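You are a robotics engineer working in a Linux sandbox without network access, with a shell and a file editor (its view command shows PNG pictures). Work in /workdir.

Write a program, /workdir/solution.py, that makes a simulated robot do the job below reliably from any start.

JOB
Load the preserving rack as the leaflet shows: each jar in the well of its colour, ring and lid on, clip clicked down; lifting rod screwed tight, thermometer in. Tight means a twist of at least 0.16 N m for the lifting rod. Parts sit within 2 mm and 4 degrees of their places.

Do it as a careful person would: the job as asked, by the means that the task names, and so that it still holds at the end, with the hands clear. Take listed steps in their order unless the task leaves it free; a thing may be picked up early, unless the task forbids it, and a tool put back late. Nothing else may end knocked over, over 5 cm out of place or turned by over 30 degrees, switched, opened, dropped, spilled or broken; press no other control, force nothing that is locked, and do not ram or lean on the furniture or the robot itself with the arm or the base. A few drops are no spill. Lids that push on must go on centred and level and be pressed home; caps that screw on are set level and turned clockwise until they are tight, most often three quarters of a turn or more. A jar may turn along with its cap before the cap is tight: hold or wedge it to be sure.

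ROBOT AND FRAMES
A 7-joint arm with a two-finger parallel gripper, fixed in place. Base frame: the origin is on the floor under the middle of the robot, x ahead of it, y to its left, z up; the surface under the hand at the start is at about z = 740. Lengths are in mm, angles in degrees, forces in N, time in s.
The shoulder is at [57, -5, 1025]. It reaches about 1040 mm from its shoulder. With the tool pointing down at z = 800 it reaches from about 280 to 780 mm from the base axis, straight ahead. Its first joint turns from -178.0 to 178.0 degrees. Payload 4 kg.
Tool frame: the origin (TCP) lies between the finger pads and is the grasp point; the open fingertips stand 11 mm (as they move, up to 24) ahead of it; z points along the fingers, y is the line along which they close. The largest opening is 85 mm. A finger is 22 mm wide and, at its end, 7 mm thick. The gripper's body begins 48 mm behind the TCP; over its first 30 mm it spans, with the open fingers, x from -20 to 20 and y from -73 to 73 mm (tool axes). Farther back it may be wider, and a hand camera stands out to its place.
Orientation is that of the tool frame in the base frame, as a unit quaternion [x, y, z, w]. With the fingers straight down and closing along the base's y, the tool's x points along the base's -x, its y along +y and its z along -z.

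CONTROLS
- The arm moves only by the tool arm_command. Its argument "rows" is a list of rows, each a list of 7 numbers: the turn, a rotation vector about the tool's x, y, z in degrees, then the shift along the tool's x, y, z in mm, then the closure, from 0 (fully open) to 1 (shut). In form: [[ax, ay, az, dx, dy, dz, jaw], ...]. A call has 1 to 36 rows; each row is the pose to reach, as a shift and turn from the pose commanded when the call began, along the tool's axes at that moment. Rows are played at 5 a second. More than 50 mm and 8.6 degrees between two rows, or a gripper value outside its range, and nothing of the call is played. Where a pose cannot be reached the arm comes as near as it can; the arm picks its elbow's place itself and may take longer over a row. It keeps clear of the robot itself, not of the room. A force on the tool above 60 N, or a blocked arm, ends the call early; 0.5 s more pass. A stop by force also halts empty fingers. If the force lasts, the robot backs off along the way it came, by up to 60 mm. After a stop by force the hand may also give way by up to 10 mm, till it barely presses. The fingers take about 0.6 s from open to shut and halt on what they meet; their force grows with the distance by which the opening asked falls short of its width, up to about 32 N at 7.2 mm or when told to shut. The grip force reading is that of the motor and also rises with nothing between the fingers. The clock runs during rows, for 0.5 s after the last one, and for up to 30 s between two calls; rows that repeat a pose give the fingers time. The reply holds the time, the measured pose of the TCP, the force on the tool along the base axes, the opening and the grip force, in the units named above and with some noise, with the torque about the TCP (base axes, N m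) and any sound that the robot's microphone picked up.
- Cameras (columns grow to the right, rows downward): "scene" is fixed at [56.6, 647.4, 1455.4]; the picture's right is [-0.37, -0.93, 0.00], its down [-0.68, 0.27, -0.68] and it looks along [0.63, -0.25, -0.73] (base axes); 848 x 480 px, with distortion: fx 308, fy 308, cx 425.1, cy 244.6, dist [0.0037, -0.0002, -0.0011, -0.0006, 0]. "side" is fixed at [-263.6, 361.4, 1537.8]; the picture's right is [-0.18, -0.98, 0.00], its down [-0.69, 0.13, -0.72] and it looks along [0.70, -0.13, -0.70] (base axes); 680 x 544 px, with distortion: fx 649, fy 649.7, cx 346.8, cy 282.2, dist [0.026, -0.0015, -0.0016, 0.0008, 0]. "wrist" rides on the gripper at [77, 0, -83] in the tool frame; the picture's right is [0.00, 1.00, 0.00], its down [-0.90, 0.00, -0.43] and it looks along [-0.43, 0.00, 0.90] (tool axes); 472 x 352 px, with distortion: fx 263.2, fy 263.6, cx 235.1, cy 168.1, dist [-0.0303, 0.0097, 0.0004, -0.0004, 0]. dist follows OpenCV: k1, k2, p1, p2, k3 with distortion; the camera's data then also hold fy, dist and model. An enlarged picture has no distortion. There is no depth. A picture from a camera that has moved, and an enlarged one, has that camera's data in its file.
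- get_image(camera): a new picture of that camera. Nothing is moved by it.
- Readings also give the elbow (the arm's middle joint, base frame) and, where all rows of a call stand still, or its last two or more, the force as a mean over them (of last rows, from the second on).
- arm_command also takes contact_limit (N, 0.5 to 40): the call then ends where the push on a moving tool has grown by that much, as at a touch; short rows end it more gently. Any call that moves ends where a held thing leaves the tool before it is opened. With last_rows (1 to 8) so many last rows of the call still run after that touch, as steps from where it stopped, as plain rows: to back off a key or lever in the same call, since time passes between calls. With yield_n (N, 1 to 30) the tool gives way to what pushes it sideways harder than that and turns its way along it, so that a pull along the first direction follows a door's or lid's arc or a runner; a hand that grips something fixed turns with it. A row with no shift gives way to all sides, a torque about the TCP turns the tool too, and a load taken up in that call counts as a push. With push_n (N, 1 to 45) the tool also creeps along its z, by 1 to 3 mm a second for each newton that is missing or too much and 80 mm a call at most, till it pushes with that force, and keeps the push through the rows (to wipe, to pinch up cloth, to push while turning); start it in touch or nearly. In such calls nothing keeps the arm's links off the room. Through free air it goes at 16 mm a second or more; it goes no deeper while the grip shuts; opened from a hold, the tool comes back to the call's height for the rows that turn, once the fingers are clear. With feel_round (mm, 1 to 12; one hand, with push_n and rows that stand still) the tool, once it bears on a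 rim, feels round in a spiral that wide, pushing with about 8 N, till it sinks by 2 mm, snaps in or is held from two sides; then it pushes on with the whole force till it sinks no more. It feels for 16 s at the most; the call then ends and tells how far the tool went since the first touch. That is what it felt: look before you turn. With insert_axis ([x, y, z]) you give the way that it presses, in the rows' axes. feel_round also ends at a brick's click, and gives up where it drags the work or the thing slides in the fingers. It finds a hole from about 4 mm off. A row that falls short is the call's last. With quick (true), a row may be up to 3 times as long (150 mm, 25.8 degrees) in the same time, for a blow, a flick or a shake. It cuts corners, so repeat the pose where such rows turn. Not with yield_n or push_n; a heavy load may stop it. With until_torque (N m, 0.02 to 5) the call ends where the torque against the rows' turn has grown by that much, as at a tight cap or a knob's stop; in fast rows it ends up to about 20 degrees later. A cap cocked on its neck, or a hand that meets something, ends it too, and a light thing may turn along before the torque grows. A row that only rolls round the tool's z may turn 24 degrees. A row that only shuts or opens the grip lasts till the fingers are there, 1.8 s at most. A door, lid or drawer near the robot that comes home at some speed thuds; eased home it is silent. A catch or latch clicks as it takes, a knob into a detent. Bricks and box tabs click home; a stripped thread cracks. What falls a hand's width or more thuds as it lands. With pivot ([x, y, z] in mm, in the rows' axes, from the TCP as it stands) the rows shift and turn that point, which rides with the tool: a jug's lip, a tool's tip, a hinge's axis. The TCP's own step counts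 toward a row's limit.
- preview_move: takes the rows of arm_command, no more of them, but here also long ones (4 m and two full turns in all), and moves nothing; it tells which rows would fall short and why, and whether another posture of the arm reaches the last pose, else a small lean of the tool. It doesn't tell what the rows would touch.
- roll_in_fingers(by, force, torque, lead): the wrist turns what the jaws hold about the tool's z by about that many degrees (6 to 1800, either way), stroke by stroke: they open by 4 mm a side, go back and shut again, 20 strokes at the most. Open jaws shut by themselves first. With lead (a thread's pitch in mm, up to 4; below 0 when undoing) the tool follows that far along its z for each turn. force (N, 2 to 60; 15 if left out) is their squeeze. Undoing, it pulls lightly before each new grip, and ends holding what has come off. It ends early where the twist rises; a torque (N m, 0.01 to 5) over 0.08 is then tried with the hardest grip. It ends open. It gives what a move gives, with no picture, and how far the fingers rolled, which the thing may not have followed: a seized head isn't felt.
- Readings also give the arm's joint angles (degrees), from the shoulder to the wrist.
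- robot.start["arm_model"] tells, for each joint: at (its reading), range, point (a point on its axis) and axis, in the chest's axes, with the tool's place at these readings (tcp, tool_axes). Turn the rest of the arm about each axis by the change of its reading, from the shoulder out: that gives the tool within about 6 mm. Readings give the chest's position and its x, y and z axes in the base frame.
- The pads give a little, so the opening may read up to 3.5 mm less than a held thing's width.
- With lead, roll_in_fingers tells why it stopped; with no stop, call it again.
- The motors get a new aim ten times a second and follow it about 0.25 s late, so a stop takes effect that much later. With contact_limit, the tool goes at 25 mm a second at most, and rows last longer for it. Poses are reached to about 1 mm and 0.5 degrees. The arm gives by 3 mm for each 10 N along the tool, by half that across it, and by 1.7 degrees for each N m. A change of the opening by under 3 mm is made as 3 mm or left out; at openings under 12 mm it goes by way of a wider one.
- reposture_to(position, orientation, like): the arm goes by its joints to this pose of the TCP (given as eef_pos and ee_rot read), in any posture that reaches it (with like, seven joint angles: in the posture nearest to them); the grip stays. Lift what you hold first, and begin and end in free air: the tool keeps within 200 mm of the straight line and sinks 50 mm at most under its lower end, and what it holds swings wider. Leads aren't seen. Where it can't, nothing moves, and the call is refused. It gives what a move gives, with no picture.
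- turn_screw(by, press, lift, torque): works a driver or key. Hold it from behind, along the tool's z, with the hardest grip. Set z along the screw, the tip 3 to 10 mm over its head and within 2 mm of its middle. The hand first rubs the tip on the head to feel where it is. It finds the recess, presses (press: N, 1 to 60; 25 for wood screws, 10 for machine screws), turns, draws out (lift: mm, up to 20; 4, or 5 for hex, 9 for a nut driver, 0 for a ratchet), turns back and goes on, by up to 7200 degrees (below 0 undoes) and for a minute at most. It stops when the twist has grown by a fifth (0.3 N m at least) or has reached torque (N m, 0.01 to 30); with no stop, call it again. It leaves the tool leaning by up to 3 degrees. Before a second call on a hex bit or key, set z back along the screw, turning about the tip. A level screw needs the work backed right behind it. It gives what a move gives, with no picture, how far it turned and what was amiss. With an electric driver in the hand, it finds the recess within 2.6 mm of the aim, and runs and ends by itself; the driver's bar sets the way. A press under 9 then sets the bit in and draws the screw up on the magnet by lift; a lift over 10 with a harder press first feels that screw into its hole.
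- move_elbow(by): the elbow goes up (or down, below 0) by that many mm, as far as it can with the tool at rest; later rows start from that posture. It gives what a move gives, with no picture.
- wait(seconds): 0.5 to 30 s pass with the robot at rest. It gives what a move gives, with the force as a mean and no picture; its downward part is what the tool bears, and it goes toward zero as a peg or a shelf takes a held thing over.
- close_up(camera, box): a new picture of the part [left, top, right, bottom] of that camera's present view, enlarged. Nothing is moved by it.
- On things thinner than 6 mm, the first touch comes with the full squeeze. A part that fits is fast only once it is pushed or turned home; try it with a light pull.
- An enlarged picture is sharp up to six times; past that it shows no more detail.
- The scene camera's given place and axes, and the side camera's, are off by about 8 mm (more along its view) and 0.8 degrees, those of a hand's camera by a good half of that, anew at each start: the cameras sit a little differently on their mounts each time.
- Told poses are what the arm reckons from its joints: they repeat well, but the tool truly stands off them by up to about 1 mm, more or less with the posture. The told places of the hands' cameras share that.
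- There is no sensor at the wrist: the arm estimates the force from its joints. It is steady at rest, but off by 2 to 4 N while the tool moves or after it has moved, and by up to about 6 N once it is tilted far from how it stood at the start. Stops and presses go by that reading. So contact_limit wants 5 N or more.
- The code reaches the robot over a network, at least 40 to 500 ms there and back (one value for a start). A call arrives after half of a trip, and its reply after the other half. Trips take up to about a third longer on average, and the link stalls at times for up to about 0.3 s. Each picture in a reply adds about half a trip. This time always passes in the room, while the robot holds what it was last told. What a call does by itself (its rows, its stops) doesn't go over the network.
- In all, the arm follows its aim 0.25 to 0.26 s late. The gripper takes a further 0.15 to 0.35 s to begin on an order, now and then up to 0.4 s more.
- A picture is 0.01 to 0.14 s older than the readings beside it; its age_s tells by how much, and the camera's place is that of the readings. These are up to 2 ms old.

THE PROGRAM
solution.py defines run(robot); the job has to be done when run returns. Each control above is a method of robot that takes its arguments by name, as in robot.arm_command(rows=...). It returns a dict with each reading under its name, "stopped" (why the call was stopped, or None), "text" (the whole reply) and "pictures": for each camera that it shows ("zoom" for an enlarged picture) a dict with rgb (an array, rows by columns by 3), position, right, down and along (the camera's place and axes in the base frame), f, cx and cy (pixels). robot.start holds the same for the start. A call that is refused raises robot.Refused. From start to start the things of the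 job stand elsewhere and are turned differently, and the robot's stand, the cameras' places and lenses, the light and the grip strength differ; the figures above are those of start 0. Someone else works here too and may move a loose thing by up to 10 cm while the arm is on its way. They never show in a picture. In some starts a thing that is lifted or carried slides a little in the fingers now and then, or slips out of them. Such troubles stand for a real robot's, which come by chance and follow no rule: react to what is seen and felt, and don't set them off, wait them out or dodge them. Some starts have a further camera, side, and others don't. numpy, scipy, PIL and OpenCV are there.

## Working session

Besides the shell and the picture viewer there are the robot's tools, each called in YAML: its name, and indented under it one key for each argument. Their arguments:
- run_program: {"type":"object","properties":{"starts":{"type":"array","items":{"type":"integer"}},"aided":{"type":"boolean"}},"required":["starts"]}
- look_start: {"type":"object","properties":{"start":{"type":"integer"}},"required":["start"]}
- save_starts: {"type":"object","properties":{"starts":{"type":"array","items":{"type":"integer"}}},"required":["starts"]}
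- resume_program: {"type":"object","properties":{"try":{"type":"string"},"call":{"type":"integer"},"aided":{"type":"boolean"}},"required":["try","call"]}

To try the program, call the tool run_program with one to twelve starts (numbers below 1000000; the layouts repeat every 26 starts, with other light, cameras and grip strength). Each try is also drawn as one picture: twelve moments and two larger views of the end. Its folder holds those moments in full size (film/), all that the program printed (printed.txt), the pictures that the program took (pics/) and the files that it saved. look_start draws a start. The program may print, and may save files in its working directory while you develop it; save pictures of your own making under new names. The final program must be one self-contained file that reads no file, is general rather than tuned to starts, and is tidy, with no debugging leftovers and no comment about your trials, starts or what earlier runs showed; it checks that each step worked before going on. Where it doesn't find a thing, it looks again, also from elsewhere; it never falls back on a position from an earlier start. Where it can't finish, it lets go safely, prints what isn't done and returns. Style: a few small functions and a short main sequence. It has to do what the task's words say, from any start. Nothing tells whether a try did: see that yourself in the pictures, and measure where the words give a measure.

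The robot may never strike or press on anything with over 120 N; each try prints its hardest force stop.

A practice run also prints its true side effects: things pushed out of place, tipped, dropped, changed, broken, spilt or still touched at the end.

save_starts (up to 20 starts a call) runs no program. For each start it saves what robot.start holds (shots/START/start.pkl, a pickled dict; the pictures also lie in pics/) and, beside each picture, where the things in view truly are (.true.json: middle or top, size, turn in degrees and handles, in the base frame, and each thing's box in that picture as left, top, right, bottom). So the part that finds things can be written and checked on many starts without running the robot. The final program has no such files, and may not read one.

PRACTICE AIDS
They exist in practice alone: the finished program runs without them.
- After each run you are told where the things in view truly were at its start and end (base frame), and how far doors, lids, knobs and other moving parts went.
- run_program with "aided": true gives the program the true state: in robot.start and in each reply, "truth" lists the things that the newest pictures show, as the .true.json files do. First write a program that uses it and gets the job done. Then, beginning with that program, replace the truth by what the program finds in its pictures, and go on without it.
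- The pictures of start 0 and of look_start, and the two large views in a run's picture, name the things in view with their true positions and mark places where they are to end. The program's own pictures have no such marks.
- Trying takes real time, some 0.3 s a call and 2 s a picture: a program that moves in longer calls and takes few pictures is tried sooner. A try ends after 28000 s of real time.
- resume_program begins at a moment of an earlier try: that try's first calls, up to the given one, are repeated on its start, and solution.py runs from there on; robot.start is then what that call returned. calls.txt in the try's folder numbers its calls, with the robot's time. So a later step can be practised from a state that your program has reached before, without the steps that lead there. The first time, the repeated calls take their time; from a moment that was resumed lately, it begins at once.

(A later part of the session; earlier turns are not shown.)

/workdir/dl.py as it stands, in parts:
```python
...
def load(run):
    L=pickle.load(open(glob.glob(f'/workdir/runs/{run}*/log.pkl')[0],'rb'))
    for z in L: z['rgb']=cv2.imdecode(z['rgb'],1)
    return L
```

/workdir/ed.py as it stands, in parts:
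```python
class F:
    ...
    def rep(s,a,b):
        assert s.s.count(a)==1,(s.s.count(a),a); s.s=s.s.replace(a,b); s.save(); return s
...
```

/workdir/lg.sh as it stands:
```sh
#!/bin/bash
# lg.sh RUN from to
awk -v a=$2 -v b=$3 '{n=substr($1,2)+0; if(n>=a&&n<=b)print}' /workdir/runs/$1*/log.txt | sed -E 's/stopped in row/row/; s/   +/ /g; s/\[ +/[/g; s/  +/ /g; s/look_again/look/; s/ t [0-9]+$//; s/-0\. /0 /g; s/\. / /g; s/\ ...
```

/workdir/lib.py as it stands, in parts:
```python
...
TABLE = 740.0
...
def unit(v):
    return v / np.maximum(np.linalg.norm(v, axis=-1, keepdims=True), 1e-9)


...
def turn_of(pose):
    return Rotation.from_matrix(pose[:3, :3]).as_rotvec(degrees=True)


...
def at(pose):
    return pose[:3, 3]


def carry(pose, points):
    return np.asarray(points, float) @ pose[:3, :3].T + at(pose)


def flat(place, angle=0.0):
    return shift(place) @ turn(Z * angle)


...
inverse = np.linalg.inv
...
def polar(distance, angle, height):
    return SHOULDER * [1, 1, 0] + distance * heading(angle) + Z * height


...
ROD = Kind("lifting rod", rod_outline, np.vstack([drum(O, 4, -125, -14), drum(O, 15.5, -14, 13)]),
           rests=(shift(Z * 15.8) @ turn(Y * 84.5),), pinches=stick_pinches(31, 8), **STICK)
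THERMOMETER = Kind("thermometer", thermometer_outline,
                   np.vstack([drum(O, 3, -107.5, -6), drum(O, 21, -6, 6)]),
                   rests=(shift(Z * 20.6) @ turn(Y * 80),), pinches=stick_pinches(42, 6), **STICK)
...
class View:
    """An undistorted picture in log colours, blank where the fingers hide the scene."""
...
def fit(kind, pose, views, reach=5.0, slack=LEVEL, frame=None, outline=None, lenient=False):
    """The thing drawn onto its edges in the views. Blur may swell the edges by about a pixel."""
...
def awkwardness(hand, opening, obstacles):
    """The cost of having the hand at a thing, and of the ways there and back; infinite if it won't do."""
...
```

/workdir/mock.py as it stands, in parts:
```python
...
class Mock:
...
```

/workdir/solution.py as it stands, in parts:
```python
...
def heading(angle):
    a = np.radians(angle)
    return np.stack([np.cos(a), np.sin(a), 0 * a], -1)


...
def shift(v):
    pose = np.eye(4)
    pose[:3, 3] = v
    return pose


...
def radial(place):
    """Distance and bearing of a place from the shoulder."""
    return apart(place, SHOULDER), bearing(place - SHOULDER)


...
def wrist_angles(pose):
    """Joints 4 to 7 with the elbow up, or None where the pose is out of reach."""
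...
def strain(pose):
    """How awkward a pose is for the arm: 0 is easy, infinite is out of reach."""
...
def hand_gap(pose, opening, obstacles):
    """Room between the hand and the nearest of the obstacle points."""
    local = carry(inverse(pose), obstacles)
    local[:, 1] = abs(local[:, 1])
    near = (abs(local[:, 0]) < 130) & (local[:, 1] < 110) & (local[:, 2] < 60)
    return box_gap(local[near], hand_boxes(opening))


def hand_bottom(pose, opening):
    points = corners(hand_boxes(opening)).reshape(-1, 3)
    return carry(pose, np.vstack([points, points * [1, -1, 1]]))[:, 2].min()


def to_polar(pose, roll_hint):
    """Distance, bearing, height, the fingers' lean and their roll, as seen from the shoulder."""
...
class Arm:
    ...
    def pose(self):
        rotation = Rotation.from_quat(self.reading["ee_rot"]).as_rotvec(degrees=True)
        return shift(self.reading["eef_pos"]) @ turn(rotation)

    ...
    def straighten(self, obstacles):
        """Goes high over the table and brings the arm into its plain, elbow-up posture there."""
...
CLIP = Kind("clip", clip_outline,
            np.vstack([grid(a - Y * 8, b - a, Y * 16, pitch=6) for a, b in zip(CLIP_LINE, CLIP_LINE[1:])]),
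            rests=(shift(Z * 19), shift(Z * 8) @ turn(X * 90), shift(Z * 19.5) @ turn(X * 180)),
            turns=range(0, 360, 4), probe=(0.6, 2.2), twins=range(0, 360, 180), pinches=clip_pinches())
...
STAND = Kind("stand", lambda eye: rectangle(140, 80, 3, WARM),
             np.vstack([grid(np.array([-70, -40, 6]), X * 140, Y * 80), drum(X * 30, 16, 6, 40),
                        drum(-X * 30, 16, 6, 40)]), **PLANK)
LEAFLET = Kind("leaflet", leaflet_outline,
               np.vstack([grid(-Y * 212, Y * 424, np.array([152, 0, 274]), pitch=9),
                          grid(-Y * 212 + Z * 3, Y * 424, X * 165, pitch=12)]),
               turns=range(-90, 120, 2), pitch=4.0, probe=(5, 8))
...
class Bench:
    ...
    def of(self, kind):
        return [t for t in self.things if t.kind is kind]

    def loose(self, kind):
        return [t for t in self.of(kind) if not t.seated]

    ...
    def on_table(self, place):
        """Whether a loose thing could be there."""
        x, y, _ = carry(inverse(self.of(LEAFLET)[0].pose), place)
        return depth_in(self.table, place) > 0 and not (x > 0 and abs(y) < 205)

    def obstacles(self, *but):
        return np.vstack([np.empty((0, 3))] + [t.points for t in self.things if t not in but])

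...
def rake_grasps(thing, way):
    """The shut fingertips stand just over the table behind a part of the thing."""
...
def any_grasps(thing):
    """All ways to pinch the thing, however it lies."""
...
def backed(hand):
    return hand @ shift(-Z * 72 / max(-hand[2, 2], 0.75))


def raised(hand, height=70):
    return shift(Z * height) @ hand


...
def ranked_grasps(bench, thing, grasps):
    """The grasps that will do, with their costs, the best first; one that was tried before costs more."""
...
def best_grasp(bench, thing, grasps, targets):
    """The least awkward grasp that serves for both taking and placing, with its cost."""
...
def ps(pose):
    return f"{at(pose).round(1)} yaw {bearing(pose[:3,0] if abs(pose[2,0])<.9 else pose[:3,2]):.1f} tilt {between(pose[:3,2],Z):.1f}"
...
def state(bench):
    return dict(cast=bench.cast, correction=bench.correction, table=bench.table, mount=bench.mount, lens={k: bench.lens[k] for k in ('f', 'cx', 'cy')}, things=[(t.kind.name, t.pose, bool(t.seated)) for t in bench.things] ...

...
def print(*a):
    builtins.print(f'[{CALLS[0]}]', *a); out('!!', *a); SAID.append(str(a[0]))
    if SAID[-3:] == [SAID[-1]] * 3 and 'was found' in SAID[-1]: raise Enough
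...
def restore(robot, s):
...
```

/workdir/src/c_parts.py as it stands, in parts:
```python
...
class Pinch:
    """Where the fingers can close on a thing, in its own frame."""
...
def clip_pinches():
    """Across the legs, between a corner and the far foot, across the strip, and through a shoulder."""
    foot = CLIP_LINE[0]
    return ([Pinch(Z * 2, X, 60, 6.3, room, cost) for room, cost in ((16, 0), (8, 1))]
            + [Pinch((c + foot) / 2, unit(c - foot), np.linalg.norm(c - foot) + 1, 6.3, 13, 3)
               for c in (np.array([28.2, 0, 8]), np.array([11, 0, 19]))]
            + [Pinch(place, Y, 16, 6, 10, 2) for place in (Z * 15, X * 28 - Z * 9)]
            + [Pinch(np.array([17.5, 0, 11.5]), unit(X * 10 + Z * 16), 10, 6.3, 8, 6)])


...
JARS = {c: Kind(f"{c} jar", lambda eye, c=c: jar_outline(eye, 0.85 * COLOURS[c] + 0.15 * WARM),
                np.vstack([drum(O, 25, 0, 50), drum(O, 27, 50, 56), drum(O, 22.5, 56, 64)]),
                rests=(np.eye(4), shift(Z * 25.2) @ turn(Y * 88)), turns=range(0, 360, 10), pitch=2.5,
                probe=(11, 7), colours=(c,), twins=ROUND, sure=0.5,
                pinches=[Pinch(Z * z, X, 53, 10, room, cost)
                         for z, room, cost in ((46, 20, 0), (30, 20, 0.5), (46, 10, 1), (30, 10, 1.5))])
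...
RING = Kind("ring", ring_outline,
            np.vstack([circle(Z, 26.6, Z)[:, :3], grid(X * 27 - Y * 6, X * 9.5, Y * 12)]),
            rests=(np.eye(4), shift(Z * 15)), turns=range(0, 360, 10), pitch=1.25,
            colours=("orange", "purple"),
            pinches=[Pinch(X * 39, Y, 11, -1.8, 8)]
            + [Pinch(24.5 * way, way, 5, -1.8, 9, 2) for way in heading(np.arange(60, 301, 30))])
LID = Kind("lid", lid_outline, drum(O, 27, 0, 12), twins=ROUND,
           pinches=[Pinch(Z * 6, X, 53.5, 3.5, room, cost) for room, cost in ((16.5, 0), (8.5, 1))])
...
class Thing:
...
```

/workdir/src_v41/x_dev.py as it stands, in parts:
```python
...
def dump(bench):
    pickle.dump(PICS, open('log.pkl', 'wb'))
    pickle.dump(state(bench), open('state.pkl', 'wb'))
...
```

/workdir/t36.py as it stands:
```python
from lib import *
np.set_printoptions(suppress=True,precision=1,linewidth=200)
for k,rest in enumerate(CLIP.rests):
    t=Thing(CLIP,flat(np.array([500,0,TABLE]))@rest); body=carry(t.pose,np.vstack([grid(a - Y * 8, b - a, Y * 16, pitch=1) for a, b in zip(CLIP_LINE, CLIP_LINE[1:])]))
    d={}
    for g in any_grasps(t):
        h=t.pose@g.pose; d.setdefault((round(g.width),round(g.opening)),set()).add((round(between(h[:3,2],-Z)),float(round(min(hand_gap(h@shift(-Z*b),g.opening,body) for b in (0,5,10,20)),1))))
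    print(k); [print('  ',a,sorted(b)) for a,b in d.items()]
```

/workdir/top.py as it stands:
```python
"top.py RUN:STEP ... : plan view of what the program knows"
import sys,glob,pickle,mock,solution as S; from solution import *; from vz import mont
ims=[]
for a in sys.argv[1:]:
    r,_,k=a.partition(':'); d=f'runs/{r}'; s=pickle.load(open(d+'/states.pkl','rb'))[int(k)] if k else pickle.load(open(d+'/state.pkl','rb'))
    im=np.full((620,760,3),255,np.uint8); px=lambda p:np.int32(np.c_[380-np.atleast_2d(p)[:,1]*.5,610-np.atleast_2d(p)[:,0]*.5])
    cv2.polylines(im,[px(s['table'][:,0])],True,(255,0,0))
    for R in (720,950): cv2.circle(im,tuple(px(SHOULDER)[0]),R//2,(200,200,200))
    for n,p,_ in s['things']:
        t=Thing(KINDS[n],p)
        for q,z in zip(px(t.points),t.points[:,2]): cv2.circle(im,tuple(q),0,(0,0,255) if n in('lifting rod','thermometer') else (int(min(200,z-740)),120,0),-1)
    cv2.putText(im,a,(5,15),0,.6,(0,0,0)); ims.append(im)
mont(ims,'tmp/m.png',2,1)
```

```bash
cd /workdir; cat > t40.py <<'P'
import pickle,mock,numpy as np, solution as S
from solution import *
S.out=lambda *a:0
for key in (15,None):
    s=pickle.load(open('runs/042_start82/states.pkl','rb'))[15] if key else pickle.load(open('runs/042_start82/state.pkl','rb'))
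    m=mock.Mock(4,S); b=S.restore(m,s); b.arm.straighten(b.obstacles())
    t=b.loose(CLIP)[0]; print(ps(t.pose),radial(t.place))
    others=cKDTree(b.obstacles(t))
    print('any',len(any_grasps(t)),len(ranked_grasps(b,t,any_grasps(t))))
    for a in (180,165,195,150,210,120,240,90,270):
        way=80*heading(radial(t.place)[1]+a)
        swept=np.vstack([t.points+way*k for k in (.25,.5,.75,1)]); G=rake_grasps(t,way); R=ranked_grasps(b,t,G)
        c,g=best_grasp(b,t,G,[shift(way)@t.pose])
        print(a,'room',others.query(swept)[0].min().round(),b.on_table(t.place+1.5*way),len(G),len(R),round(c,1), None if g is None else (to_polar(t.pose@g.pose,0).round()))
P
python t40.py
```

```text
[624] [968.5 316.1 748. ] yaw -175.1 tilt 90.0 (np.float64(961.9501592874024), np.float64(19.184866795862664))
[624] any 130 0
[624] 180 room 55.0 True 70 7 6.2 [955.  19. 770.  -0. -52.   0.]
[624] 165 room 62.0 True 71 8 6.4 [955.  19. 770.  11. -51.  12.]
[624] 195 room 49.0 True 63 1 inf None
[624] 150 room 47.0 True 69 13 9.5 [957.  18. 770.  12. -51.  13.]
[624] 210 room 47.0 True 70 3 9.4 [958.  19. 770.   0. -52.   0.]
[624] 120 room 30.0 True 151 43 inf None
[624] 240 room 61.0 True 83 1 9.8 [965.  22. 770.   9. -51.  10.]
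[624] 90 room 36.0 True 312 88 7.4 [951.  17. 770.  13. -50.  14.]
[624] 270 room 92.0 True 98 8 7.9 [942.  21. 770.   9. -51.  10.]
[1726] [906.5 351.5 759.5] yaw -90.1 tilt 180.0 (np.float64(916.5449863000197), np.float64(22.547932923508395))
[1726] any 140 0
[1726] 180 room 17.0 True 60 0 inf None
[1726] 165 room 7.0 True 84 0 inf None
[1726] 195 room 35.0 True 40 0 inf None
[1726] 150 room 3.0 False 96 0 inf None
[1726] 210 room 39.0 True 14 0 inf None
[1726] 120 room 3.0 False 48 0 inf None
[1726] 240 room 52.0 True 1 0 inf None
[1726] 90 room 3.0 False 0 0 inf None
[1726] 270 room 57.0 True 42 0 inf None
```

```bash
cd /workdir; for f in runs/03[0-9]*/log.txt runs/04*/log.txt; do grep -n -E "approach (clip|lifting rod|thermometer|lid) .*open 0 cost [0-9]" $f | grep -v "open 0 cost 0.0" | while IFS=: read n rest; do echo "== $f $rest"; tail -n +$n $f | head -14 | grep -E "look_again #[0-9]+ (clip|lif|ther|lid)|found|arm_|!!|approach" | sed -n 2,7p | cut -c1-170; done; done | head -150
```

```text
== runs/030_start6/log.txt [566] approach clip polar [967.  22. 770.   0. -52.   0.] open 0 cost 2.1 t 451
[569]   look_again #115 clip m 0.86 d [-0.5 -1.   0. ] [-0.  -0.  -0.2] [961.8 364.6 748. ] yaw -43.0 tilt 90.0 
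[569]   look_again #115 clip m 0.89 d [0.1 0.1 0. ] [0.  0.  0.1] [962.  364.6 748. ] yaw -42.9 tilt 90.0 
[641]   found ring board True 483,526:0.98
[641]   found stand True 884,217:0.99
[641]   found lifting rod True 711,128:0.95
[641]   found thermometer True 960,72:0.87
== runs/031_start17/log.txt [587] approach lifting rod polar [899. -40. 772.   1. -35.   2.] open 0 cost 5.1 t 594
[590]   look_again #100 lifting rod m 0.98 d [ 0.8 -0.4  0. ] [ 0.  -0.   0.2] [ 762.7 -551.5  754.2] yaw -138.3 tilt 84.2 
[590]   look_again #100 lifting rod m 0.94 d [ 0.4 -0.4  2.9] [-0.  -0.4 -0.1] [ 762.1 -551.5  757.1] yaw -138.4 tilt 83.8 
[674]   found ring board True 574,55:0.96
[674]   found stand True 656,-489:0.87
[674]   found lifting rod True 783,-495:0.90
[674]   found thermometer True 435,-411:0.85
== runs/032_start32/log.txt [619] approach clip polar [949.  23. 770.  11. -51.  13.] open 0 cost 4.1 t 796
[622]   look_again #130 clip m 0.79 d [0.5 0.9 0. ] [0. 0. 0.] [930.9 374.4 748. ] yaw -116.6 tilt 90.0 
[622]   look_again #130 clip m 0.79 d [-0.1 -0.2  0. ] [0.  0.  0.1] [930.8 374.5 748. ] yaw -116.5 tilt 90.0 
[691]   found lifting rod True 704,141:0.95
[691]   found thermometer True 960,72:0.80
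[691]   found clip True 853,366:0.78
[691] !! seat_clip: no clip can be taken
== runs/032_start32/log.txt [955] approach clip polar [910.  24. 771.  10. -44.  13.] open 0 cost 6.0 t 1162
[958]   look_again #238 clip m 0.64 d [-0.5  0.8  0. ] [-0.   0.  -0.1] [854.2 362.  760.9] yaw 115.5 tilt 161.2 
[958]   look_again #238 clip m 0.84 d [ 0.3 -0.6  0. ] [ 0. -0.  1.] [854.5 362.5 760.9] yaw 116.6 tilt 161.2 
[1024]   found lifting rod True 704,141:0.94
[1024]   found thermometer True 960,72:0.79
[1024]   found clip True 805,341:0.95
[1024] approach lifting rod polar [675.  15. 771.  -0.  -0.  57.] open 20 cost 0.0 t 1226
== runs/032_start34/log.txt [473] approach clip polar [964.  17. 770.  10. -51.  11.] open 0 cost 2.6 t 640
[476]   look_again #86 clip m 0.88 d [ 0.4  0.1 -0. ] [0.  0.  0.4] [990.5 275.5 748. ] yaw -9.1 tilt 90.0 
[476]   look_again #86 clip m 0.89 d [-0.2 -0.   0. ] [ 0.   0.  -0.1] [990.3 275.5 748. ] yaw -9.2 tilt 90.0 
[551]   found lifting rod True 622,25:0.97
[551]   found thermometer True 941,100:0.80
[551]   found clip True 973,204:0.99
[551] approach clip polar [921.  13. 764.  18. -41.  24.] open 70.28259055871538 cost 6.0 t 744
== runs/038_start56/log.txt [587] approach clip polar [955.  19. 770.  -0. -52.   0.] open 0 cost 2.1 t 820
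[590]   look_again #117 clip m 0.81 d [1.6 1.  0. ] [-0.   0.  -0.3] [967.4 314.5 748. ] yaw -175.5 tilt 90.0 
[590]   look_again #117 clip m 0.77 d [-0.2 -0.1  0. ] [ 0.  -0.   0.2] [967.6 314.6 748. ] yaw -175.3 tilt 90.0 
[674]   found 0 100s lifti 866,-43,756:0.97 clip 884,315,748:0.96 therm 672,161,761:0.84 
[674] approach clip polar [886.  21. 763.  24. -38.  32.] open 70.2825905587154 cost 5.3 t 959
[677]   look_again #144 clip m 0.71 d [ 0.1  0.6 -0. ] [-0.  -0.   0.1] [883.6 314.5 748. ] yaw -175.0 tilt 90.0 
[677]   look_again #144 clip m 0.79 d [ 0.  -0.1  0. ] [ 0. -0. -0.] [883.5 314.6 748. ] yaw -175.0 tilt 90.0 
== runs/038_start58/log.txt [483] approach clip polar [949.  23. 770.  11. -51.  13.] open 0 cost 4.1 t 662
[486]   look_again #85 clip m 0.76 d [0.2 0.8 0. ] [-0. -0.  0.] [931.1 373.8 748. ] yaw -116.6 tilt 90.0 
[486]   look_again #85 clip m 0.84 d [ 0.  -0.2  0. ] [-0.   0.  -0.1] [930.9 373.8 748. ] yaw -116.7 tilt 90.0 
[558]   found 0 86s lifti 693,136,756:0.99 clip 878,344,748:0.87 therm 961,72,761:0.81 
[558] approach clip polar [887.  23. 772.  -0. -35.   0.] open 0 cost 1.5 t 788
[561]   look_again #108 clip m 0.89 d [-0.1 -0.1  0. ] [ 0.  -0.  -0.4] [878.3 344.5 748. ] yaw -134.5 tilt 90.0 
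[561]   look_again #108 clip m 0.89 d [0.1 0.  0. ] [-0.  -0.   0.1] [878.3 344.4 748. ] yaw -134.4 tilt 90.0 
== runs/038_start58/log.txt [558] approach clip polar [887.  23. 772.  -0. -35.   0.] open 0 cost 1.5 t 788
[561]   look_again #108 clip m 0.89 d [-0.1 -0.1  0. ] [ 0.  -0.  -0.4] [878.3 344.5 748. ] yaw -134.5 tilt 90.0 
[561]   look_again #108 clip m 0.89 d [0.1 0.  0. ] [-0.  -0.   0.1] [878.3 344.4 748. ] yaw -134.4 tilt 90.0 
[636]   found 0 86s lifti 693,135,756:0.97 clip 826,318,748:0.96 therm 960,72,764:0.77 
[636] approach lifting rod polar [665.  14. 771.  -0.  -0.  53.] open 20 cost 0.0 t 919
[639]   look_again #132 lifting rod m 0.89 d [-0.1  0.   0. ] [ 0. -0. -0.] [693.2 135.1 755.8] yaw -112.9 tilt 84.5 
[639]   look_again #132 lifting rod m 0.94 d [-0. -0.  0.] [ 0. -0.  0.] [693.2 135.1 755.8] yaw -112.9 tilt 84.5 
== runs/038_start58/log.txt [651] approach clip polar [869.  22. 772.   7. -34.  12.] open 0 cost 4.2 t 936
[654]   look_again #133 clip m 0.73 d [-0.3 -0.4  0. ] [ 0.   0.  -0.7] [826.6 318.1 748. ] yaw 154.5 tilt 90.0 
[654]   look_again #133 clip m 0.94 d [ 0.2  0.2 -0. ] [-0.  -0.   0.5] [826.4 318.  748. ] yaw 155.0 tilt 90.0 
[723]   found 0 34s clip 764,297,748:0.98 lifti 711,79,756:0.94 therm 960,71,761:0.77 
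[723] approach clip polar [769.  22. 763.  -1. -10.  -8.] open 70.2825905587154 cost 3.5 t 1005
[726]   look_again #155 clip m 0.85 d [-0.4 -0.2  0. ] [0. 0. 0.] [764.8 297.4 748. ] yaw 146.7 tilt 90.0 
[726]   look_again #155 clip m 0.88 d [0.2 0.1 0. ] [ 0.  0. -0.] [764.6 297.4 748. ] yaw 146.7 tilt 90.0 
== runs/038_start60/log.txt [473] approach clip polar [965.  17. 770.  10. -51.  11.] open 0 cost 2.6 t 660
[476]   look_again #86 clip m 0.92 d [ 0.5 -1.1 -0. ] [ 0.  -0.   0.2] [990.5 276.  748. ] yaw -8.8 tilt 90.0 
[476]   look_again #86 clip m 0.89 d [-0.2  0.1 -0. ] [-0.  -0.  -0.2] [990.3 276.2 748. ] yaw -9.0 tilt 90.0 
[554]   found 0 102s clip 973,205,748:0.98 lifti 622,26,756:0.96 therm 941,102,761:0.80 
[554] approach clip polar [919.  13. 762.  23. -47.  26.] open 70.2825905587154 cost 5.6 t 809
[557]   look_again #111 clip m 0.86 d [ 0.2 -1.2  0. ] [-0.  0. -0.] [973.1 204.1 748. ] yaw -9.1 tilt 90.0 
[557]   look_again #111 clip m 0.86 d [-0.   0.2  0. ] [-0. -0.  0.] [973.1 204.3 748. ] yaw -9.1 tilt 90.0 
== runs/042_start82/log.txt [624] approach clip polar [955.  19. 770.  -0. -52.   0.] open 0 cost 2.1 t 972
[628]   look_again #92 clip m 0.84 d [-1.4  1.1 -0. ] [ 0.   0.  -0.3] [970.  315.1 748. ] yaw -175.3 tilt 90.0 
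[628]   look_again #92 clip m 0.76 d [ 0.5 -0.1  0. ] [ 0.   0.  -0.2] [969.6 315.2 748. ] yaw -175.6 tilt 90.0 
[743]   found 0 184s lifti 866,-42,756:0.98 clip 906,352,760:0.93 therm 672,162,761:0.83 
[743] !! Trouble: no clip can be taken
[854]   found 0 72s clip 906,352,760:0.96 lifti 866,-42,756:0.96 therm 672,162,761:0.83 
[854] !! Trouble: no clip can be taken
== runs/042_start84/log.txt [676] approach clip polar [949.  23. 770.  11. -51.  13.] open 0 cost 4.1 t 1123
[680]   look_again #106 clip m 0.80 d [ 0.5 -0.1  0. ] [0. 0. 0.] [930.3 374.1 748. ] yaw -116.5 tilt 90.0 
[680]   look_again #106 clip m 0.89 d [-0.1  0.   0. ] [0. 0. 0.] [930.3 374.2 748. ] yaw -116.5 tilt 90.0 
[783]   found 0 126s lifti 712,129,756:0.97 clip 876,348,748:0.96 therm 960,72,761:0.82 
[783] approach clip polar [886.  23. 772.   7. -34.  12.] open 0 cost 1.5 t 1326
[787]   look_again #130 clip m 0.92 d [0.4 0.2 0. ] [ 0. -0.  0.] [875.9 347.9 748. ] yaw -132.1 tilt 90.0 
[787]   look_again #130 clip m 0.92 d [-0.1 -0.1  0. ] [ 0. -0.  0.] [875.9 348.  748. ] yaw -132.1 tilt 90.0 
== runs/042_start84/log.txt [783] approach clip polar [886.  23. 772.   7. -34.  12.] open 0 cost 1.5 t 1326
[787]   look_again #130 clip m 0.92 d [0.4 0.2 0. ] [ 0. -0.  0.] [875.9 347.9 748. ] yaw -132.1 tilt 90.0 
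[787]   look_again #130 clip m 0.92 d [-0.1 -0.1  0. ] [ 0. -0.  0.] [875.9 348.  748. ] yaw -132.1 tilt 90.0 
[886]   found 0 49s clip 824,319,748:0.97 lifti 713,129,756:0.92 therm 961,72,761:0.81 
[886] approach clip polar [817.  24. 768.  -1. -20.  -3.] open 18 cost 7.0 t 1439
[890]   look_again #153 clip m 1.00 d [-0.2 -0.1  0. ] [-0.  0. -0.] [823.7 319.6 748. ] yaw 169.0 tilt 90.0 
[890]   look_again #153 clip m 0.96 d [0.1 0.  0. ] [-0.  0. -0.] [823.6 319.6 748. ] yaw 168.9 tilt 90.0 
== runs/042_start86/log.txt [579] approach clip polar [964.  17. 770.  10. -51.  11.] open 0 cost 2.6 t 870
[583]   look_again #87 clip m 0.94 d [ 0.3 -1.   0. ] [-0.   0.   0.2] [990.1 274.1 748. ] yaw -9.0 tilt 90.0 
[583]   look_again #87 clip m 0.91 d [-0.1  0.1 -0. ] [-0. -0. -0.] [990.1 274.3 748. ] yaw -9.0 tilt 90.0 
[690]   found 0 64s clip 972,200,748:1.00 lifti 622,24,756:0.95 therm 941,100,761:0.80 
[690] approach clip polar [919.  12. 763.  17. -41.  23.] open 70.2825905587154 cost 5.2 t 1004
[694]   look_again #112 clip m 0.92 d [ 0.3 -0.6  0. ] [-0. -0.  0.] [972.5 199.2 748. ] yaw -12.6 tilt 90.0 
[694]   look_again #112 clip m 0.87 d [-0.1  0.1  0. ] [-0.  0. -0.] [972.3 199.3 748. ] yaw -12.6 tilt 90.0 
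```

```bash
cd /workdir; ./lg.sh 042_start84 885 1330 190 | grep -v -E "repo|check_load|rackcheck"; echo; ./lg.sh 042_start92 660 1134 190 | grep -v -E "repo|check_load|rackcheck"
```

```text
[886] found 0 49s clip 824,319,748:0.97 lifti 713,129,756:0.92 therm 961,72,761:0.81 
[886] approach clip polar [817 24 768 -1 -20 -3] open 18 cost 7.0
[890] look #153 clip m 1.00 d [-0.2 -0.1 0 ] [0 0 -0] [823.7 319.6 748 ] yaw 169.0 tilt 90.0 
[890] look #153 clip m 0.96 d [0.1 0 0 ] [0 0 -0] [823.6 319.6 748 ] yaw 168.9 tilt 90.0 
[893] arm_ [805.1, 333.2, 774.0] F [2.9, 1.6, -0.3] w 17.9 row 1: TOUCH 
[893] !! Trouble: the hand met something at the clip
[984] found 0 55s clip 825,321,748:0.98 lifti 712,129,756:0.96 therm 960,72,762:0.82 
[984] approach clip polar [828 23 763 37 -25 56] open 76 cost 2.2
[988] look #175 clip m 0.70 d [-0.5 1.1 0 ] [0 0 0.1] [825.6 320.3 748 ] yaw 168.7 tilt 90.0 
[988] look #175 clip m 0.77 d [0.3 -0.4 0 ] [0 0 0.2] [825.4 320.7 748 ] yaw 168.9 tilt 90.0 
[988] !! Trouble: no room for the hand at the clip
[988] approach clip polar [819 24 768 -1 -20 -3] open 18 cost 7.0
[992] look #176 clip m 1.00 d [0.1 -1 0 ] [0 0 -0.2] [825.4 321.7 748 ] yaw 168.7 tilt 90.0 
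[992] look #176 clip m 0.93 d [0 0.1 0 ] [0 0 -0] [825.4 321.6 748 ] yaw 168.6 tilt 90.0 
[995] arm_ [806.1, 335.2, 774.6] F [3.6, 2.4, -0.6] w 17.6 row 1: TOUCH 
[995] !! Trouble: the hand met something at the clip
[1094] found 0 60s lifti 712,129,756:0.99 clip 827,323,748:0.98 therm 961,72,761:0.82 
[1094] approach clip polar [819 24 768 -2 -35 -4] open 18 cost 8.5
[1098] look #200 clip m 0.94 d [0.4 0.1 0 ] [0 0 0] [827 323.2 748 ] yaw 168.5 tilt 90.0 
[1098] look #200 clip m 0.94 d [-0.2 0 0 ] [0 0 0] [827.1 323.2 748 ] yaw 168.5 tilt 90.0 
[1103] width 2.0
[1108] arm_ [717.4, -11.1, 779.5] F [1.9, -0.3, -0.2] w 2.0 row 2: TOUCH 
[1108] lower [657 -1 769 31 -17 62] err [1 -0.7 10.6] [-0.2 -0.2 -0.4]
[1110] approach clip polar [677 0 763 -39 -22 -60] open 76 cost 0.0
[1114] look #201 clip m 0.10 d [-3.3 -5.5 0 ] [0 0 5] [741.2 -1.3 748 ] yaw -145.6 tilt 90.0 
[1114] look #201 clip m 0.10 d [-3.3 -5.5 0 ] [0 0 5] [741.2 -1.3 748 ] yaw -145.6 tilt 90.0 
[1114] !! Trouble: the clip is not where it should be
[1209] found 0 47s clip 740,12,748:1.00 lifti 712,129,756:0.95 therm 960,72,761:0.85 
[1209] approach clip polar [675 1 763 -19 -35 -29] open 76 cost 0.3
[1213] look #224 clip m 0.94 d [0.1 -0.7 0 ] [0 0 -0] [739.4 12 748 ] yaw -117.5 tilt 90.0 
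[1213] look #224 clip m 0.94 d [0 0.3 0 ] [0 0 0] [739.6 11.9 748 ] yaw -117.4 tilt 90.0 
[1219] width 51.5
[1221] arm_ [734.4, 14.8, 833.1] F [3.6, 2.0, -1.1] w 10.1 row 1: the held thing left the tool 
[1221] !! Trouble: the clip did not arrive
[1320] found 0 58s lifti 712,129,756:0.97 clip 756,5,760:0.88 therm 960,72,761:0.88 
[1320] approach clip polar [689 1 776 -50 -36 -83] open 78.71050919286604 cost 7.1
[1324] look #248 clip m 0.83 d [0.4 -0.9 0 ] [0 0 -0.4] [755.3 5.3 759.5] yaw -158.4 tilt 180.0 
[1324] look #248 clip m 0.84 d [-0.2 0.4 0 ] [0 0 0.4] [755.6 4.9 759.5] yaw -158.0 tilt 180.0 
[1330] width 66.3

[661] width 8.0
[666] arm_ [648.3, 145.6, 771.4] F [-0.5, 0.0, 1.0] w 8.0 row 2: TOUCH 
[666] lower [606 14 771 0 0 93] err [0.2 0.3 0.3] [-0.1 -0.1 0.1]
[668] approach lifting rod polar [606 18 767 -45 1 -91] open 47 cost 0.0
[672] look #93 lifting rod m 0.99 d [0.5 5 0 ] [0 0 1.3] [634.8 173.2 755.8] yaw 108.0 tilt 84.5 
[678] width 31.6
[683] arm_ [657.7, 181.9, 879.3] F [0.2, -2.0, -0.8] w 31.6 row 1: TOUCH 
[683] lower [625 17 877 33 -21 -122] err [-0.2 0.6 2.1] [-0.1 0.1 0.1]
[686] regauge #94 lifting rod m 0.39 d [0 0.1 0 ] [-0.1 0.4 0.1] [659.4 190.7 876.5] yaw 74.9 tilt 0.7 
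[686] !! Trouble: the lifting rod is not upright in the fingers
[692] arm_ [630.9, 186.5, 766.8] F [0.4, 1.9, 2.0] w 31.6 row 2: TOUCH 
[692] lower [600 18 767 -45 0 -90] err [0.2 0.7 -0.1] [-0.1 0.1 0 ]
[792] found 0 63s lifti 635,175,756:0.97 therm 843,290,768:0.74 
[792] approach lifting rod polar [601 18 767 -45 0 -90] open 47 cost 0.0
[796] look #118 lifting rod m 0.99 d [0.8 0.7 0 ] [0 0 -0.1] [633.9 175.7 755.8] yaw 107.7 tilt 84.5 
[796] look #118 lifting rod m 0.93 d [-0.4 -0.4 0 ] [0 0 -0] [634.4 175.5 755.8] yaw 107.7 tilt 84.5 
[802] width 31.2
[807] arm_ [657.8, 181.3, 879.5] F [0.9, -2.3, -0.2] w 31.2 row 1: TOUCH 
[807] lower [624 17 878 33 -21 -122] err [0 0.6 1.8] [-0.1 -0.3 0 ]
[810] regauge #119 lifting rod m 0.43 d [0 0 -0] [0 0.5 0 ] [661 191.5 876.5] yaw 75.1 tilt 0.7 
[810] !! Trouble: the lifting rod is not upright in the fingers
[816] arm_ [630.3, 187.9, 766.8] F [0.2, 1.4, 0.1] w 31.2 row 2: TOUCH 
[816] lower [601 18 767 -45 0 -90] err [0 -0.4 -0.7] [0 0.3 0.1]
[924] found 0 71s lifti 634,177,756:0.97 therm 843,290,769:0.76 
[924] approach lifting rod polar [601 18 767 -45 0 -90] open 47 cost 0.0
[928] look #145 lifting rod m 0.99 d [0.9 0.6 0 ] [0 0 -0] [633.1 177.9 755.8] yaw 107.9 tilt 84.5 
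[928] look #145 lifting rod m 0.90 d [-0.4 -0.3 0 ] [0 0 -0.1] [633.6 177.6 755.8] yaw 107.9 tilt 84.5 
[934] width 31.2
[939] arm_ [657.8, 180.5, 878.2] F [1.2, -1.4, -1.2] w 31.2 row 1: TOUCH 
[939] lower [624 17 877 33 -21 -122] err [0.2 0.2 1.3] [0.2 -0.6 -0.1]
[942] regauge #146 lifting rod m 0.43 d [0 0.1 0 ] [-0.1 0.6 0.1] [660.6 191.1 877.3] yaw 74.9 tilt 0.5 
[942] !! Trouble: the lifting rod is not upright in the fingers
[948] arm_ [630.4, 189.0, 767.5] F [0.2, 1.4, 2.3] w 31.2 row 2: TOUCH 
[948] lower [600 18 768 -45 0 -91] err [0.6 -0.2 -0.3] [0.1 0.3 0.2]
[1044] found 0 33s lifti 634,178,756:0.97 therm 842,290,769:0.72 
[1044] approach lifting rod polar [601 18 767 -45 0 -90] open 47 cost 0.0
[1048] look #169 lifting rod m 0.98 d [0.8 0.8 0 ] [0 0 -0] [633 178.9 755.8] yaw 107.9 tilt 84.5 
[1048] look #169 lifting rod m 0.89 d [-0.4 -0.4 0 ] [0 0 -0.1] [633.5 178.6 755.8] yaw 107.8 tilt 84.5 
[1054] width 31.2
[1059] arm_ [657.9, 181.8, 879.4] F [-0.1, -1.4, -0.8] w 31.2 row 1: TOUCH 
[1059] lower [625 17 877 34 -21 -122] err [0.1 1 2.1] [0 0.1 0.1]
[1062] regauge #170 lifting rod m 0.52 d [0 0.1 0 ] [-0.3 0.4 0.2] [661.1 191.1 876 ] yaw 74.9 tilt 0.6 
[1069] arm_ [495.1, 343.9, 899.9] F [1.7, -1.2, -3.0] w 31.2 row 1: TOUCH 
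[1069] lower [554 38 900 31 -25 -128] err [0.6 0.9 0.3] [0.2 -0.1 -0.2]
[1079] roll [495.0, 353.4, 888.9] F [0.6, 1.1, -1.0] w 47.2 fingers rolled: 720.0 | strokes: 5 [58.9, 45.0, 37.4, 76.3, -27.2, 67.5, -160.1]
[1080] roll [495.4, 353.9, 886.6] F [0.8, 0.5, -0.7] w 47.2 fingers rolled: 720.0 | strokes: 5 [57.3, 45.2, 35.4, 75.4, -26.5, 68.0, -160.5]
[1081] roll [495.4, 353.6, 885.9] F [-0.3, 0.6, -0.2] w 46.4 the twist at the wrist rose to the torque asked for fingers rolled: 683.0 | strokes: 6 [47.8, 42.4, 17.5, 75.5, -14.1, 64.4, -100
[1083] STEP 17 seat_thermometer
[1083] approach thermometer polar [831 21 787 -19 -22 10] open 54 cost 3.1
[1087] look #172 thermometer m 0.47 d [1.1 -0.1 0 ] [0 0 0.1] [841.4 289.7 769.1] yaw -158.9 tilt 75.9 
[1087] look #172 thermometer m 0.47 d [0.3 0 0 ] [0 0 -0] [841.1 289.5 769.1] yaw -158.9 tilt 75.9 
[1093] width 41.6
[1098] arm_ [656.2, 119.5, 780.4] F [0.9, -0.6, 0.3] w 41.6 row 2: TOUCH 
[1098] lower [607 11 779 25 6 87] err [0.6 0.8 1.4] [0 0.1 -0.1]
[1100] approach thermometer polar [606 11 768 45 0 91] open 58 cost 0.0
[1104] look #173 thermometer m 0.81 d [-2.2 -0.8 0 ] [0 0 -1] [651.8 125.9 760.6] yaw -152.5 tilt 80.0 
[1110] width 41.2
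[1115] arm_ [641.2, 151.2, 856.9] F [1.6, 2.1, -0.7] w 41.2 row 1: TOUCH 
[1115] lower [600 15 856 -24 -25 135] err [0.3 -0.6 0.8] [0.2 -0.2 0.3]
[1118] regauge #174 thermometer m 1.00 d [0 0 0] [0 0.5 0 ] [646.7 147.9 858.7] yaw -60.3 tilt 0.5 
[1125] arm_ [553.0, 420.6, 863.6] F [1.0, 0.8, 0.9] w 41.2 row 3: TOUCH 
[1125] lower [648 41 865 -35 -3 95] err [0.6 -0.3 -1 ] [0 0.1 0 ]
[1134] real 1558.7902975082397
```

```bash
cd /workdir; python sh.py 042_start92 94,119,146,170 4 1; cp tmp/m.png tmp/m1.png; python - <<'P'
from ed import F
F('c_parts.py').rep('''    """Across the legs, between a corner and the far foot, across the strip, and through a shoulder."""''','''    """Across the legs, between a corner and the far foot, across the strip, and along one leg."""''').rep('''            + [Pinch(np.array([17.5, 0, 11.5]), unit(X * 10 + Z * 16), 10, 6.3, 8, 6)])''','''            + [Pinch(X * 30 - Z * 4.6, unit(Z + X * skew), 28, 6.3, 14, 3) for skew in (-0.05, 0.2)])''')
P
python dev.py; cat > t41.py <<'P'
"how far a clip on its side can be pinched, by heading"
from lib import *
for a in range(0,180,10):
    best=0
    for r in range(1030,700,-10):
        t=Thing(CLIP,flat(polar(r,0,TABLE),a)@CLIP.rests[1])
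        G=[g for g in any_grasps(t) if awkwardness(t.pose@g.pose,g.opening,np.empty((0,3)))<np.inf]
        if G: print(a,r,sorted({round(g.width) for g in G})); break
P
python t41.py | tr '\n' ';'; echo; python t36.py | head -12
cat > t42.py <<'P'
import pickle,mock,sys,glob,numpy as np, solution as S
from solution import *
S.out=lambda *a:0
for r in sorted(glob.glob('runs/04[12]_*'))+['runs/040_start%d'%i for i in (62,63,64,65,66,67,68,70,72)]:
    s=pickle.load(open(r+'/states.pkl','rb'))[0]; m=mock.Mock(int(r[-2:])%26,S); b=S.restore(m,s)
    o=''
    for t in b.loose(CLIP):
        if radial(t.place)[0]>780:
            b.things=[u for u in b.things if u.kind not in (LID,RING,*JARS.values())]
            R=ranked_grasps(b,t,any_grasps(t)); o+=f' | r {radial(t.place)[0]:.0f} '+(f'w {R[0][1].width:.0f} c {R[0][0]:.1f}' if R else 'NONE')
    print(r[5:],int(r[-2:])%26,o)
P
python t42.py
```

```text
0 1030 [28];10 1030 [28];20 1020 [28];30 1000 [28];40 970 [28];50 980 [66];60 990 [66];70 990 [66];80 980 [60, 66];90 990 [60];100 980 [60, 66];110 990 [66];120 990 [66];130 980 [66];140 970 [28];150 1000 [28];160 1020 [28];170 1030 [28];
0
   (60, 76) [(0, 9.3), (10, 9.3), (20, 9.3), (35, 9.3), (45, 9.3), (52, 9.3), (58, 9.3)]
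   (60, 68) [(0, 5.3), (10, 5.3), (20, 5.3), (35, 5.3), (45, 5.3), (52, 5.3), (58, 5.3)]
   (66, 79) [(24, 7.0), (26, 7.0), (31, 7.0), (42, 7.0), (50, 7.0), (56, 7.0), (61, 7.0)]
   (57, 70) [(42, 7.0), (43, 7.0), (46, 7.0), (53, 7.0), (58, 7.0), (63, 6.8), (67, 6.9)]
   (16, 26) [(0, 5.0), (10, 5.0), (20, 5.0), (35, 5.0), (45, 5.0), (52, 5.0), (58, 5.0)]
1
   (60, 76) [(0, 8.4), (10, 7.3), (10, 8.5), (20, 7.3), (20, 8.4), (35, 7.3), (45, 7.3), (45, 8.4), (52, 7.3), (52, 9.3), (58, 7.3), (58, 9.3)]
   (60, 68) [(0, 5.3), (10, 5.0), (10, 5.3), (20, 4.3), (20, 5.3), (35, 3.7), (35, 4.3), (45, 3.3), (45, 5.0), (52, 3.3), (52, 5.3), (58, 3.3), (58, 5.3)]
   (66, 79) [(0, 7.0), (10, 7.0), (20, 7.0), (35, 7.0), (45, 7.0), (52, 7.0), (58, 7.0)]
   (57, 70) [(0, 4.7), (10, 3.5), (10, 5.0), (20, 2.6), (20, 5.0), (35, 2.5), (35, 4.2), (45, 2.3), (45, 4.6), (52, 5.9), (58, 7.0)]
   (28, 42) [(0, 3.8), (0, 7.2), (10, 2.0), (10, 4.1), (10, 6.0), (10, 7.2), (20, 0.8), (20, 4.2), (20, 4.9), (20, 6.8), (35, 3.3), (35, 4.2), (35, 5.1), (45, 1.1), (45, 2.3), (45, 2.9), (45, 5.7), (52, 1.6), (52, 4.2), (52, 7.2), (58, 5.7), (58, 7.2)]
[163] 041_start73 21  | r 805 w 28 c 4.0
[167] 041_start74 22 
[155] 041_start75 23 
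[155] 041_start76 24  | r 844 w 57 c 4.9
[163] 041_start77 25 
[139] 041_start78 0  | r 804 w 60 c 1.1
[151] 041_start79 1 
[151] 041_start80 2  | r 867 w 60 c 2.9
[135] 041_start81 3  | r 797 w 60 c 2.2
[163] 041_start87 9  | r 805 w 28 c 4.9
[167] 041_start95 17 
[159] 041_start97 19 
[155] 042_start82 4  | r 962 w 28 c 5.9
[151] 042_start83 5  | r 832 w 60 c 3.7
[131] 042_start84 6  | r 948 NONE
[167] 042_start85 7  | r 782 w 60 c 1.1
[143] 042_start86 8  | r 970 w 28 c 6.2
[282] 042_start88 10 
[151] 042_start89 11  | r 806 w 28 c 4.1
[151] 042_start90 12  | r 791 w 60 c 1.0
[163] 042_start91 13 
[139] 042_start92 14  | r 872 w 60 c 1.8 | r 786 w 60 c 1.1
[155] 042_start93 15 
[143] 042_start94 16  | r 896 w 57 c 9.2
[274] 040_start62 10 
[146] 040_start63 11  | r 806 w 28 c 4.1
[150] 040_start64 12  | r 790 w 60 c 1.0
[158] 040_start65 13 
[134] 040_start66 14  | r 786 w 60 c 1.1 | r 872 w 60 c 1.8
[150] 040_start67 15 
[138] 040_start68 16  | r 894 w 57 c 9.3
[142] 040_start70 18  | r 823 w 60 c 2.6
[154] 040_start72 20  | r 826 w 60 c 2.0
```

View /workdir/tmp/m1.png

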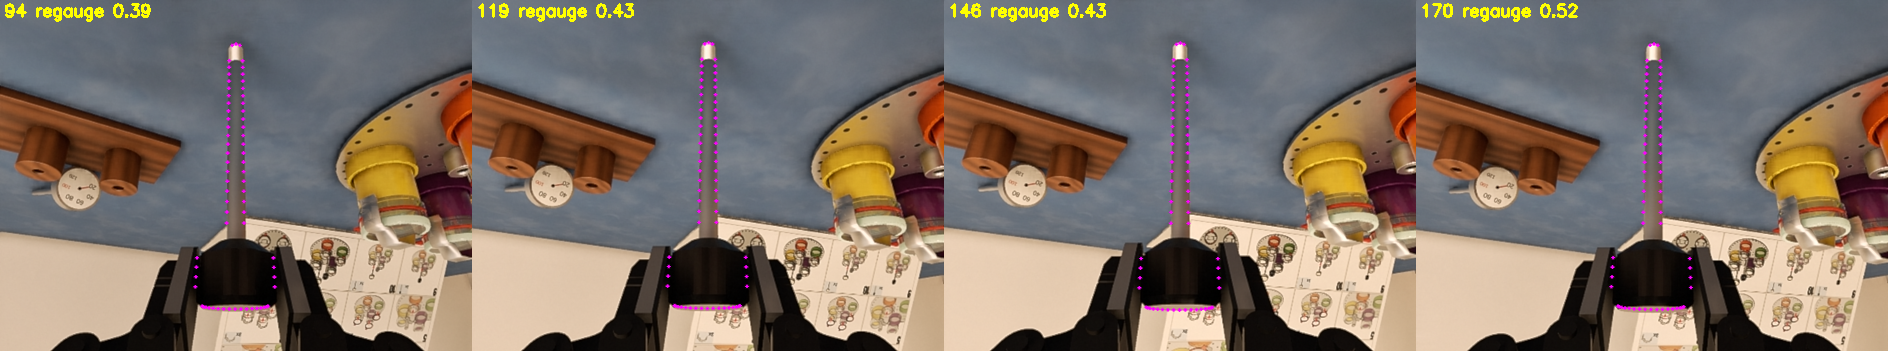

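```bash
cd /workdir; cat > t43.py <<'P'
"regauge pictures: strict against lenient"
import pickle,glob,sys
from lib import *
np.set_printoptions(suppress=True,precision=1,linewidth=200)
def view(z,cast):
    p=dict(z,rgb=cv2.imdecode(z['rgb'],1)); v=View(p,z['tool'],z['width'],z['correction']); v.colours-=cast; return v
C=[]
for r in sorted(glob.glob('runs/03[68]_*')+glob.glob('runs/04[012]_*')):
    try: P=pickle.load(open(r+'/log.pkl','rb')); cast=pickle.load(open(r+'/state.pkl','rb'))['cast']
    except Exception as e: continue
    C+=[(r[5:],i,z,cast) for i,z in enumerate(P) if z['name']=='regauge' and z['fits']]
pickle.dump(C,open('tmp/reg.pkl','wb'))
st={}
for r,i,z,cast in C:
    name,p0,p1,m=z['fits'][0]; v=view(z,cast); fr=z['tool']@shift(Z*15)
    if name=='ring':
        a=fit(RING,p0,[v],5,(4,.4,3,.7,5,.7),fr); b=fit(RING,p0,[v],12,(4,.4,3,.7,12,.7),fr); d=np.linalg.norm(a.points-b.points,axis=1).max()
    else:
        kind,ol=(ROD,rod_tip) if name=='lifting rod' else (THERMOMETER,thermometer_tip); tip=Z*kind.body[:,2].min()
        a,b=(fit(kind,p0,[v],9,(0,.3,0,.5,5,.5),fr,ol,l) for l in (False,True)); d=np.linalg.norm(carry(a.pose,tip)-carry(b.pose,tip))
    st.setdefault(name,[]).append((a.match,b.match,d))
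    if a.match<.6 or b.match<.6 or d>1: print(r,i,name,f'{a.match:.2f} {b.match:.2f} d {d:.1f}',turn_of(inverse(p0)@b.pose),at(inverse(p0)@b.pose))
for k,v in st.items(): print(k,len(v),np.percentile(v,[0,5,50,95,100],axis=0).T.round(2).tolist())
P
python t43.py
```

```text
038_start50 128 thermometer 0.00 0.00 d 0.1 [-0.4 -0.7  0. ] [-0.1 -0.1 -0. ]
042_start89 125 lifting rod 0.58 0.81 d 0.3 [-0.2  0.1 -0. ] [-0.  -0.1 -0. ]
042_start91 98 ring 0.00 0.00 d 8.5 [0.4 8.6 0.1] [ 4.3 -0.1  2.6]
042_start92 94 lifting rod 0.39 0.92 d 0.4 [0.2 0.2 0. ] [-0.   0.1 -0. ]
042_start92 119 lifting rod 0.43 0.94 d 0.5 [-0.   0.3  0. ] [-0.  0. -0.]
042_start92 146 lifting rod 0.43 0.91 d 0.4 [0.1 0.4 0. ] [-0.   0.1 -0. ]
042_start92 170 lifting rod 0.52 0.93 d 0.3 [0.3 0.2 0. ] [-0.   0.1 -0. ]
ring 188 [[0.0, 0.65, 0.75, 0.75, 0.75], [0.0, 0.65, 0.75, 0.75, 0.75], [0.0, 0.01, 0.02, 0.06, 8.47]]
lifting rod 47 [[0.39, 0.46, 0.82, 0.93, 0.96], [0.75, 0.86, 0.93, 0.99, 1.0], [0.01, 0.03, 0.16, 0.36, 0.46]]
thermometer 45 [[0.0, 0.9, 1.0, 1.0, 1.0], [0.0, 0.9, 1.0, 1.0, 1.0], [0.0, 0.0, 0.0, 0.0, 0.11]]
```

```bash
cd /workdir; cat > t44.py <<'P'
import pickle,mock,sys,glob,numpy as np, solution as S
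from solution import *
S.out=lambda *a:0
s=pickle.load(open('runs/042_start84/states.pkl','rb'))[15]; m=mock.Mock(6,S); b=S.restore(m,s)
t=b.loose(CLIP)[0]; ob=b.obstacles(t)
for g in any_grasps(t):
    h=t.pose@g.pose
    if wrist_angles(h) is not None: print(round(g.width),to_polar(h,0).round(),[strain(p).round(1) if wrist_angles(p) else None for p in (h,backed(h),raised(h))],round(hand_bottom(h,g.opening)-TABLE,1),[[round(hand_gap(p,g.opening,u.points)) for p in (h,backed(h),raised(h))] for u in b.of(LEAFLET)+b.of(STAND)])
for x,y,a in((876,348,-132),(824,319,169),(826,318,155),(878,344,-134)):
    t.pose=flat(np.array([x,y,TABLE]),a)@CLIP.rests[1]; R=ranked_grasps(b,t,any_grasps(t)); print(x,y,[(round(g.width),round(c,1)) for c,g in R[:4]])
P
python t44.py; python top.py 042_start84:15 042_start94:15
```

```text
[676] 66 [942.  23. 760. -25. -52. -25.] [np.float64(0.6), np.float64(0.7), np.float64(0.2)] 3.8 [[-18, -4, -14], [13, 40, 64]]
[676] 57 [934.  23. 763.  -6. -45.  -7.] [np.float64(0.3), np.float64(0.6), np.float64(0.3)] 4.0 [[-14, 13, -4], [23, 34, 60]]
[676] 57 [932.  23. 762.  -7. -52.  -7.] [np.float64(0.9), np.float64(2.2), np.float64(0.6)] 3.7 [[-15, 14, -6], [19, 31, 52]]
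[676] 57 [929.  23. 761.  -7. -58.  -7.] [np.float64(2.4), np.float64(2.7), np.float64(1.4)] 3.4 [[-13, 16, -6], [16, 28, 46]]
[676] 876 348 [(28, np.float64(6.7)), (28, np.float64(10.4))]
[676] 824 319 [(28, np.float64(4.1)), (60, np.float64(6.3)), (60, np.float64(6.3)), (28, np.float64(6.5))]
[676] 826 318 [(28, np.float64(5.1))]
[676] 878 344 [(28, np.float64(7.3)), (28, np.float64(8.6)), (28, np.float64(8.8)), (28, np.float64(12.2))]
```

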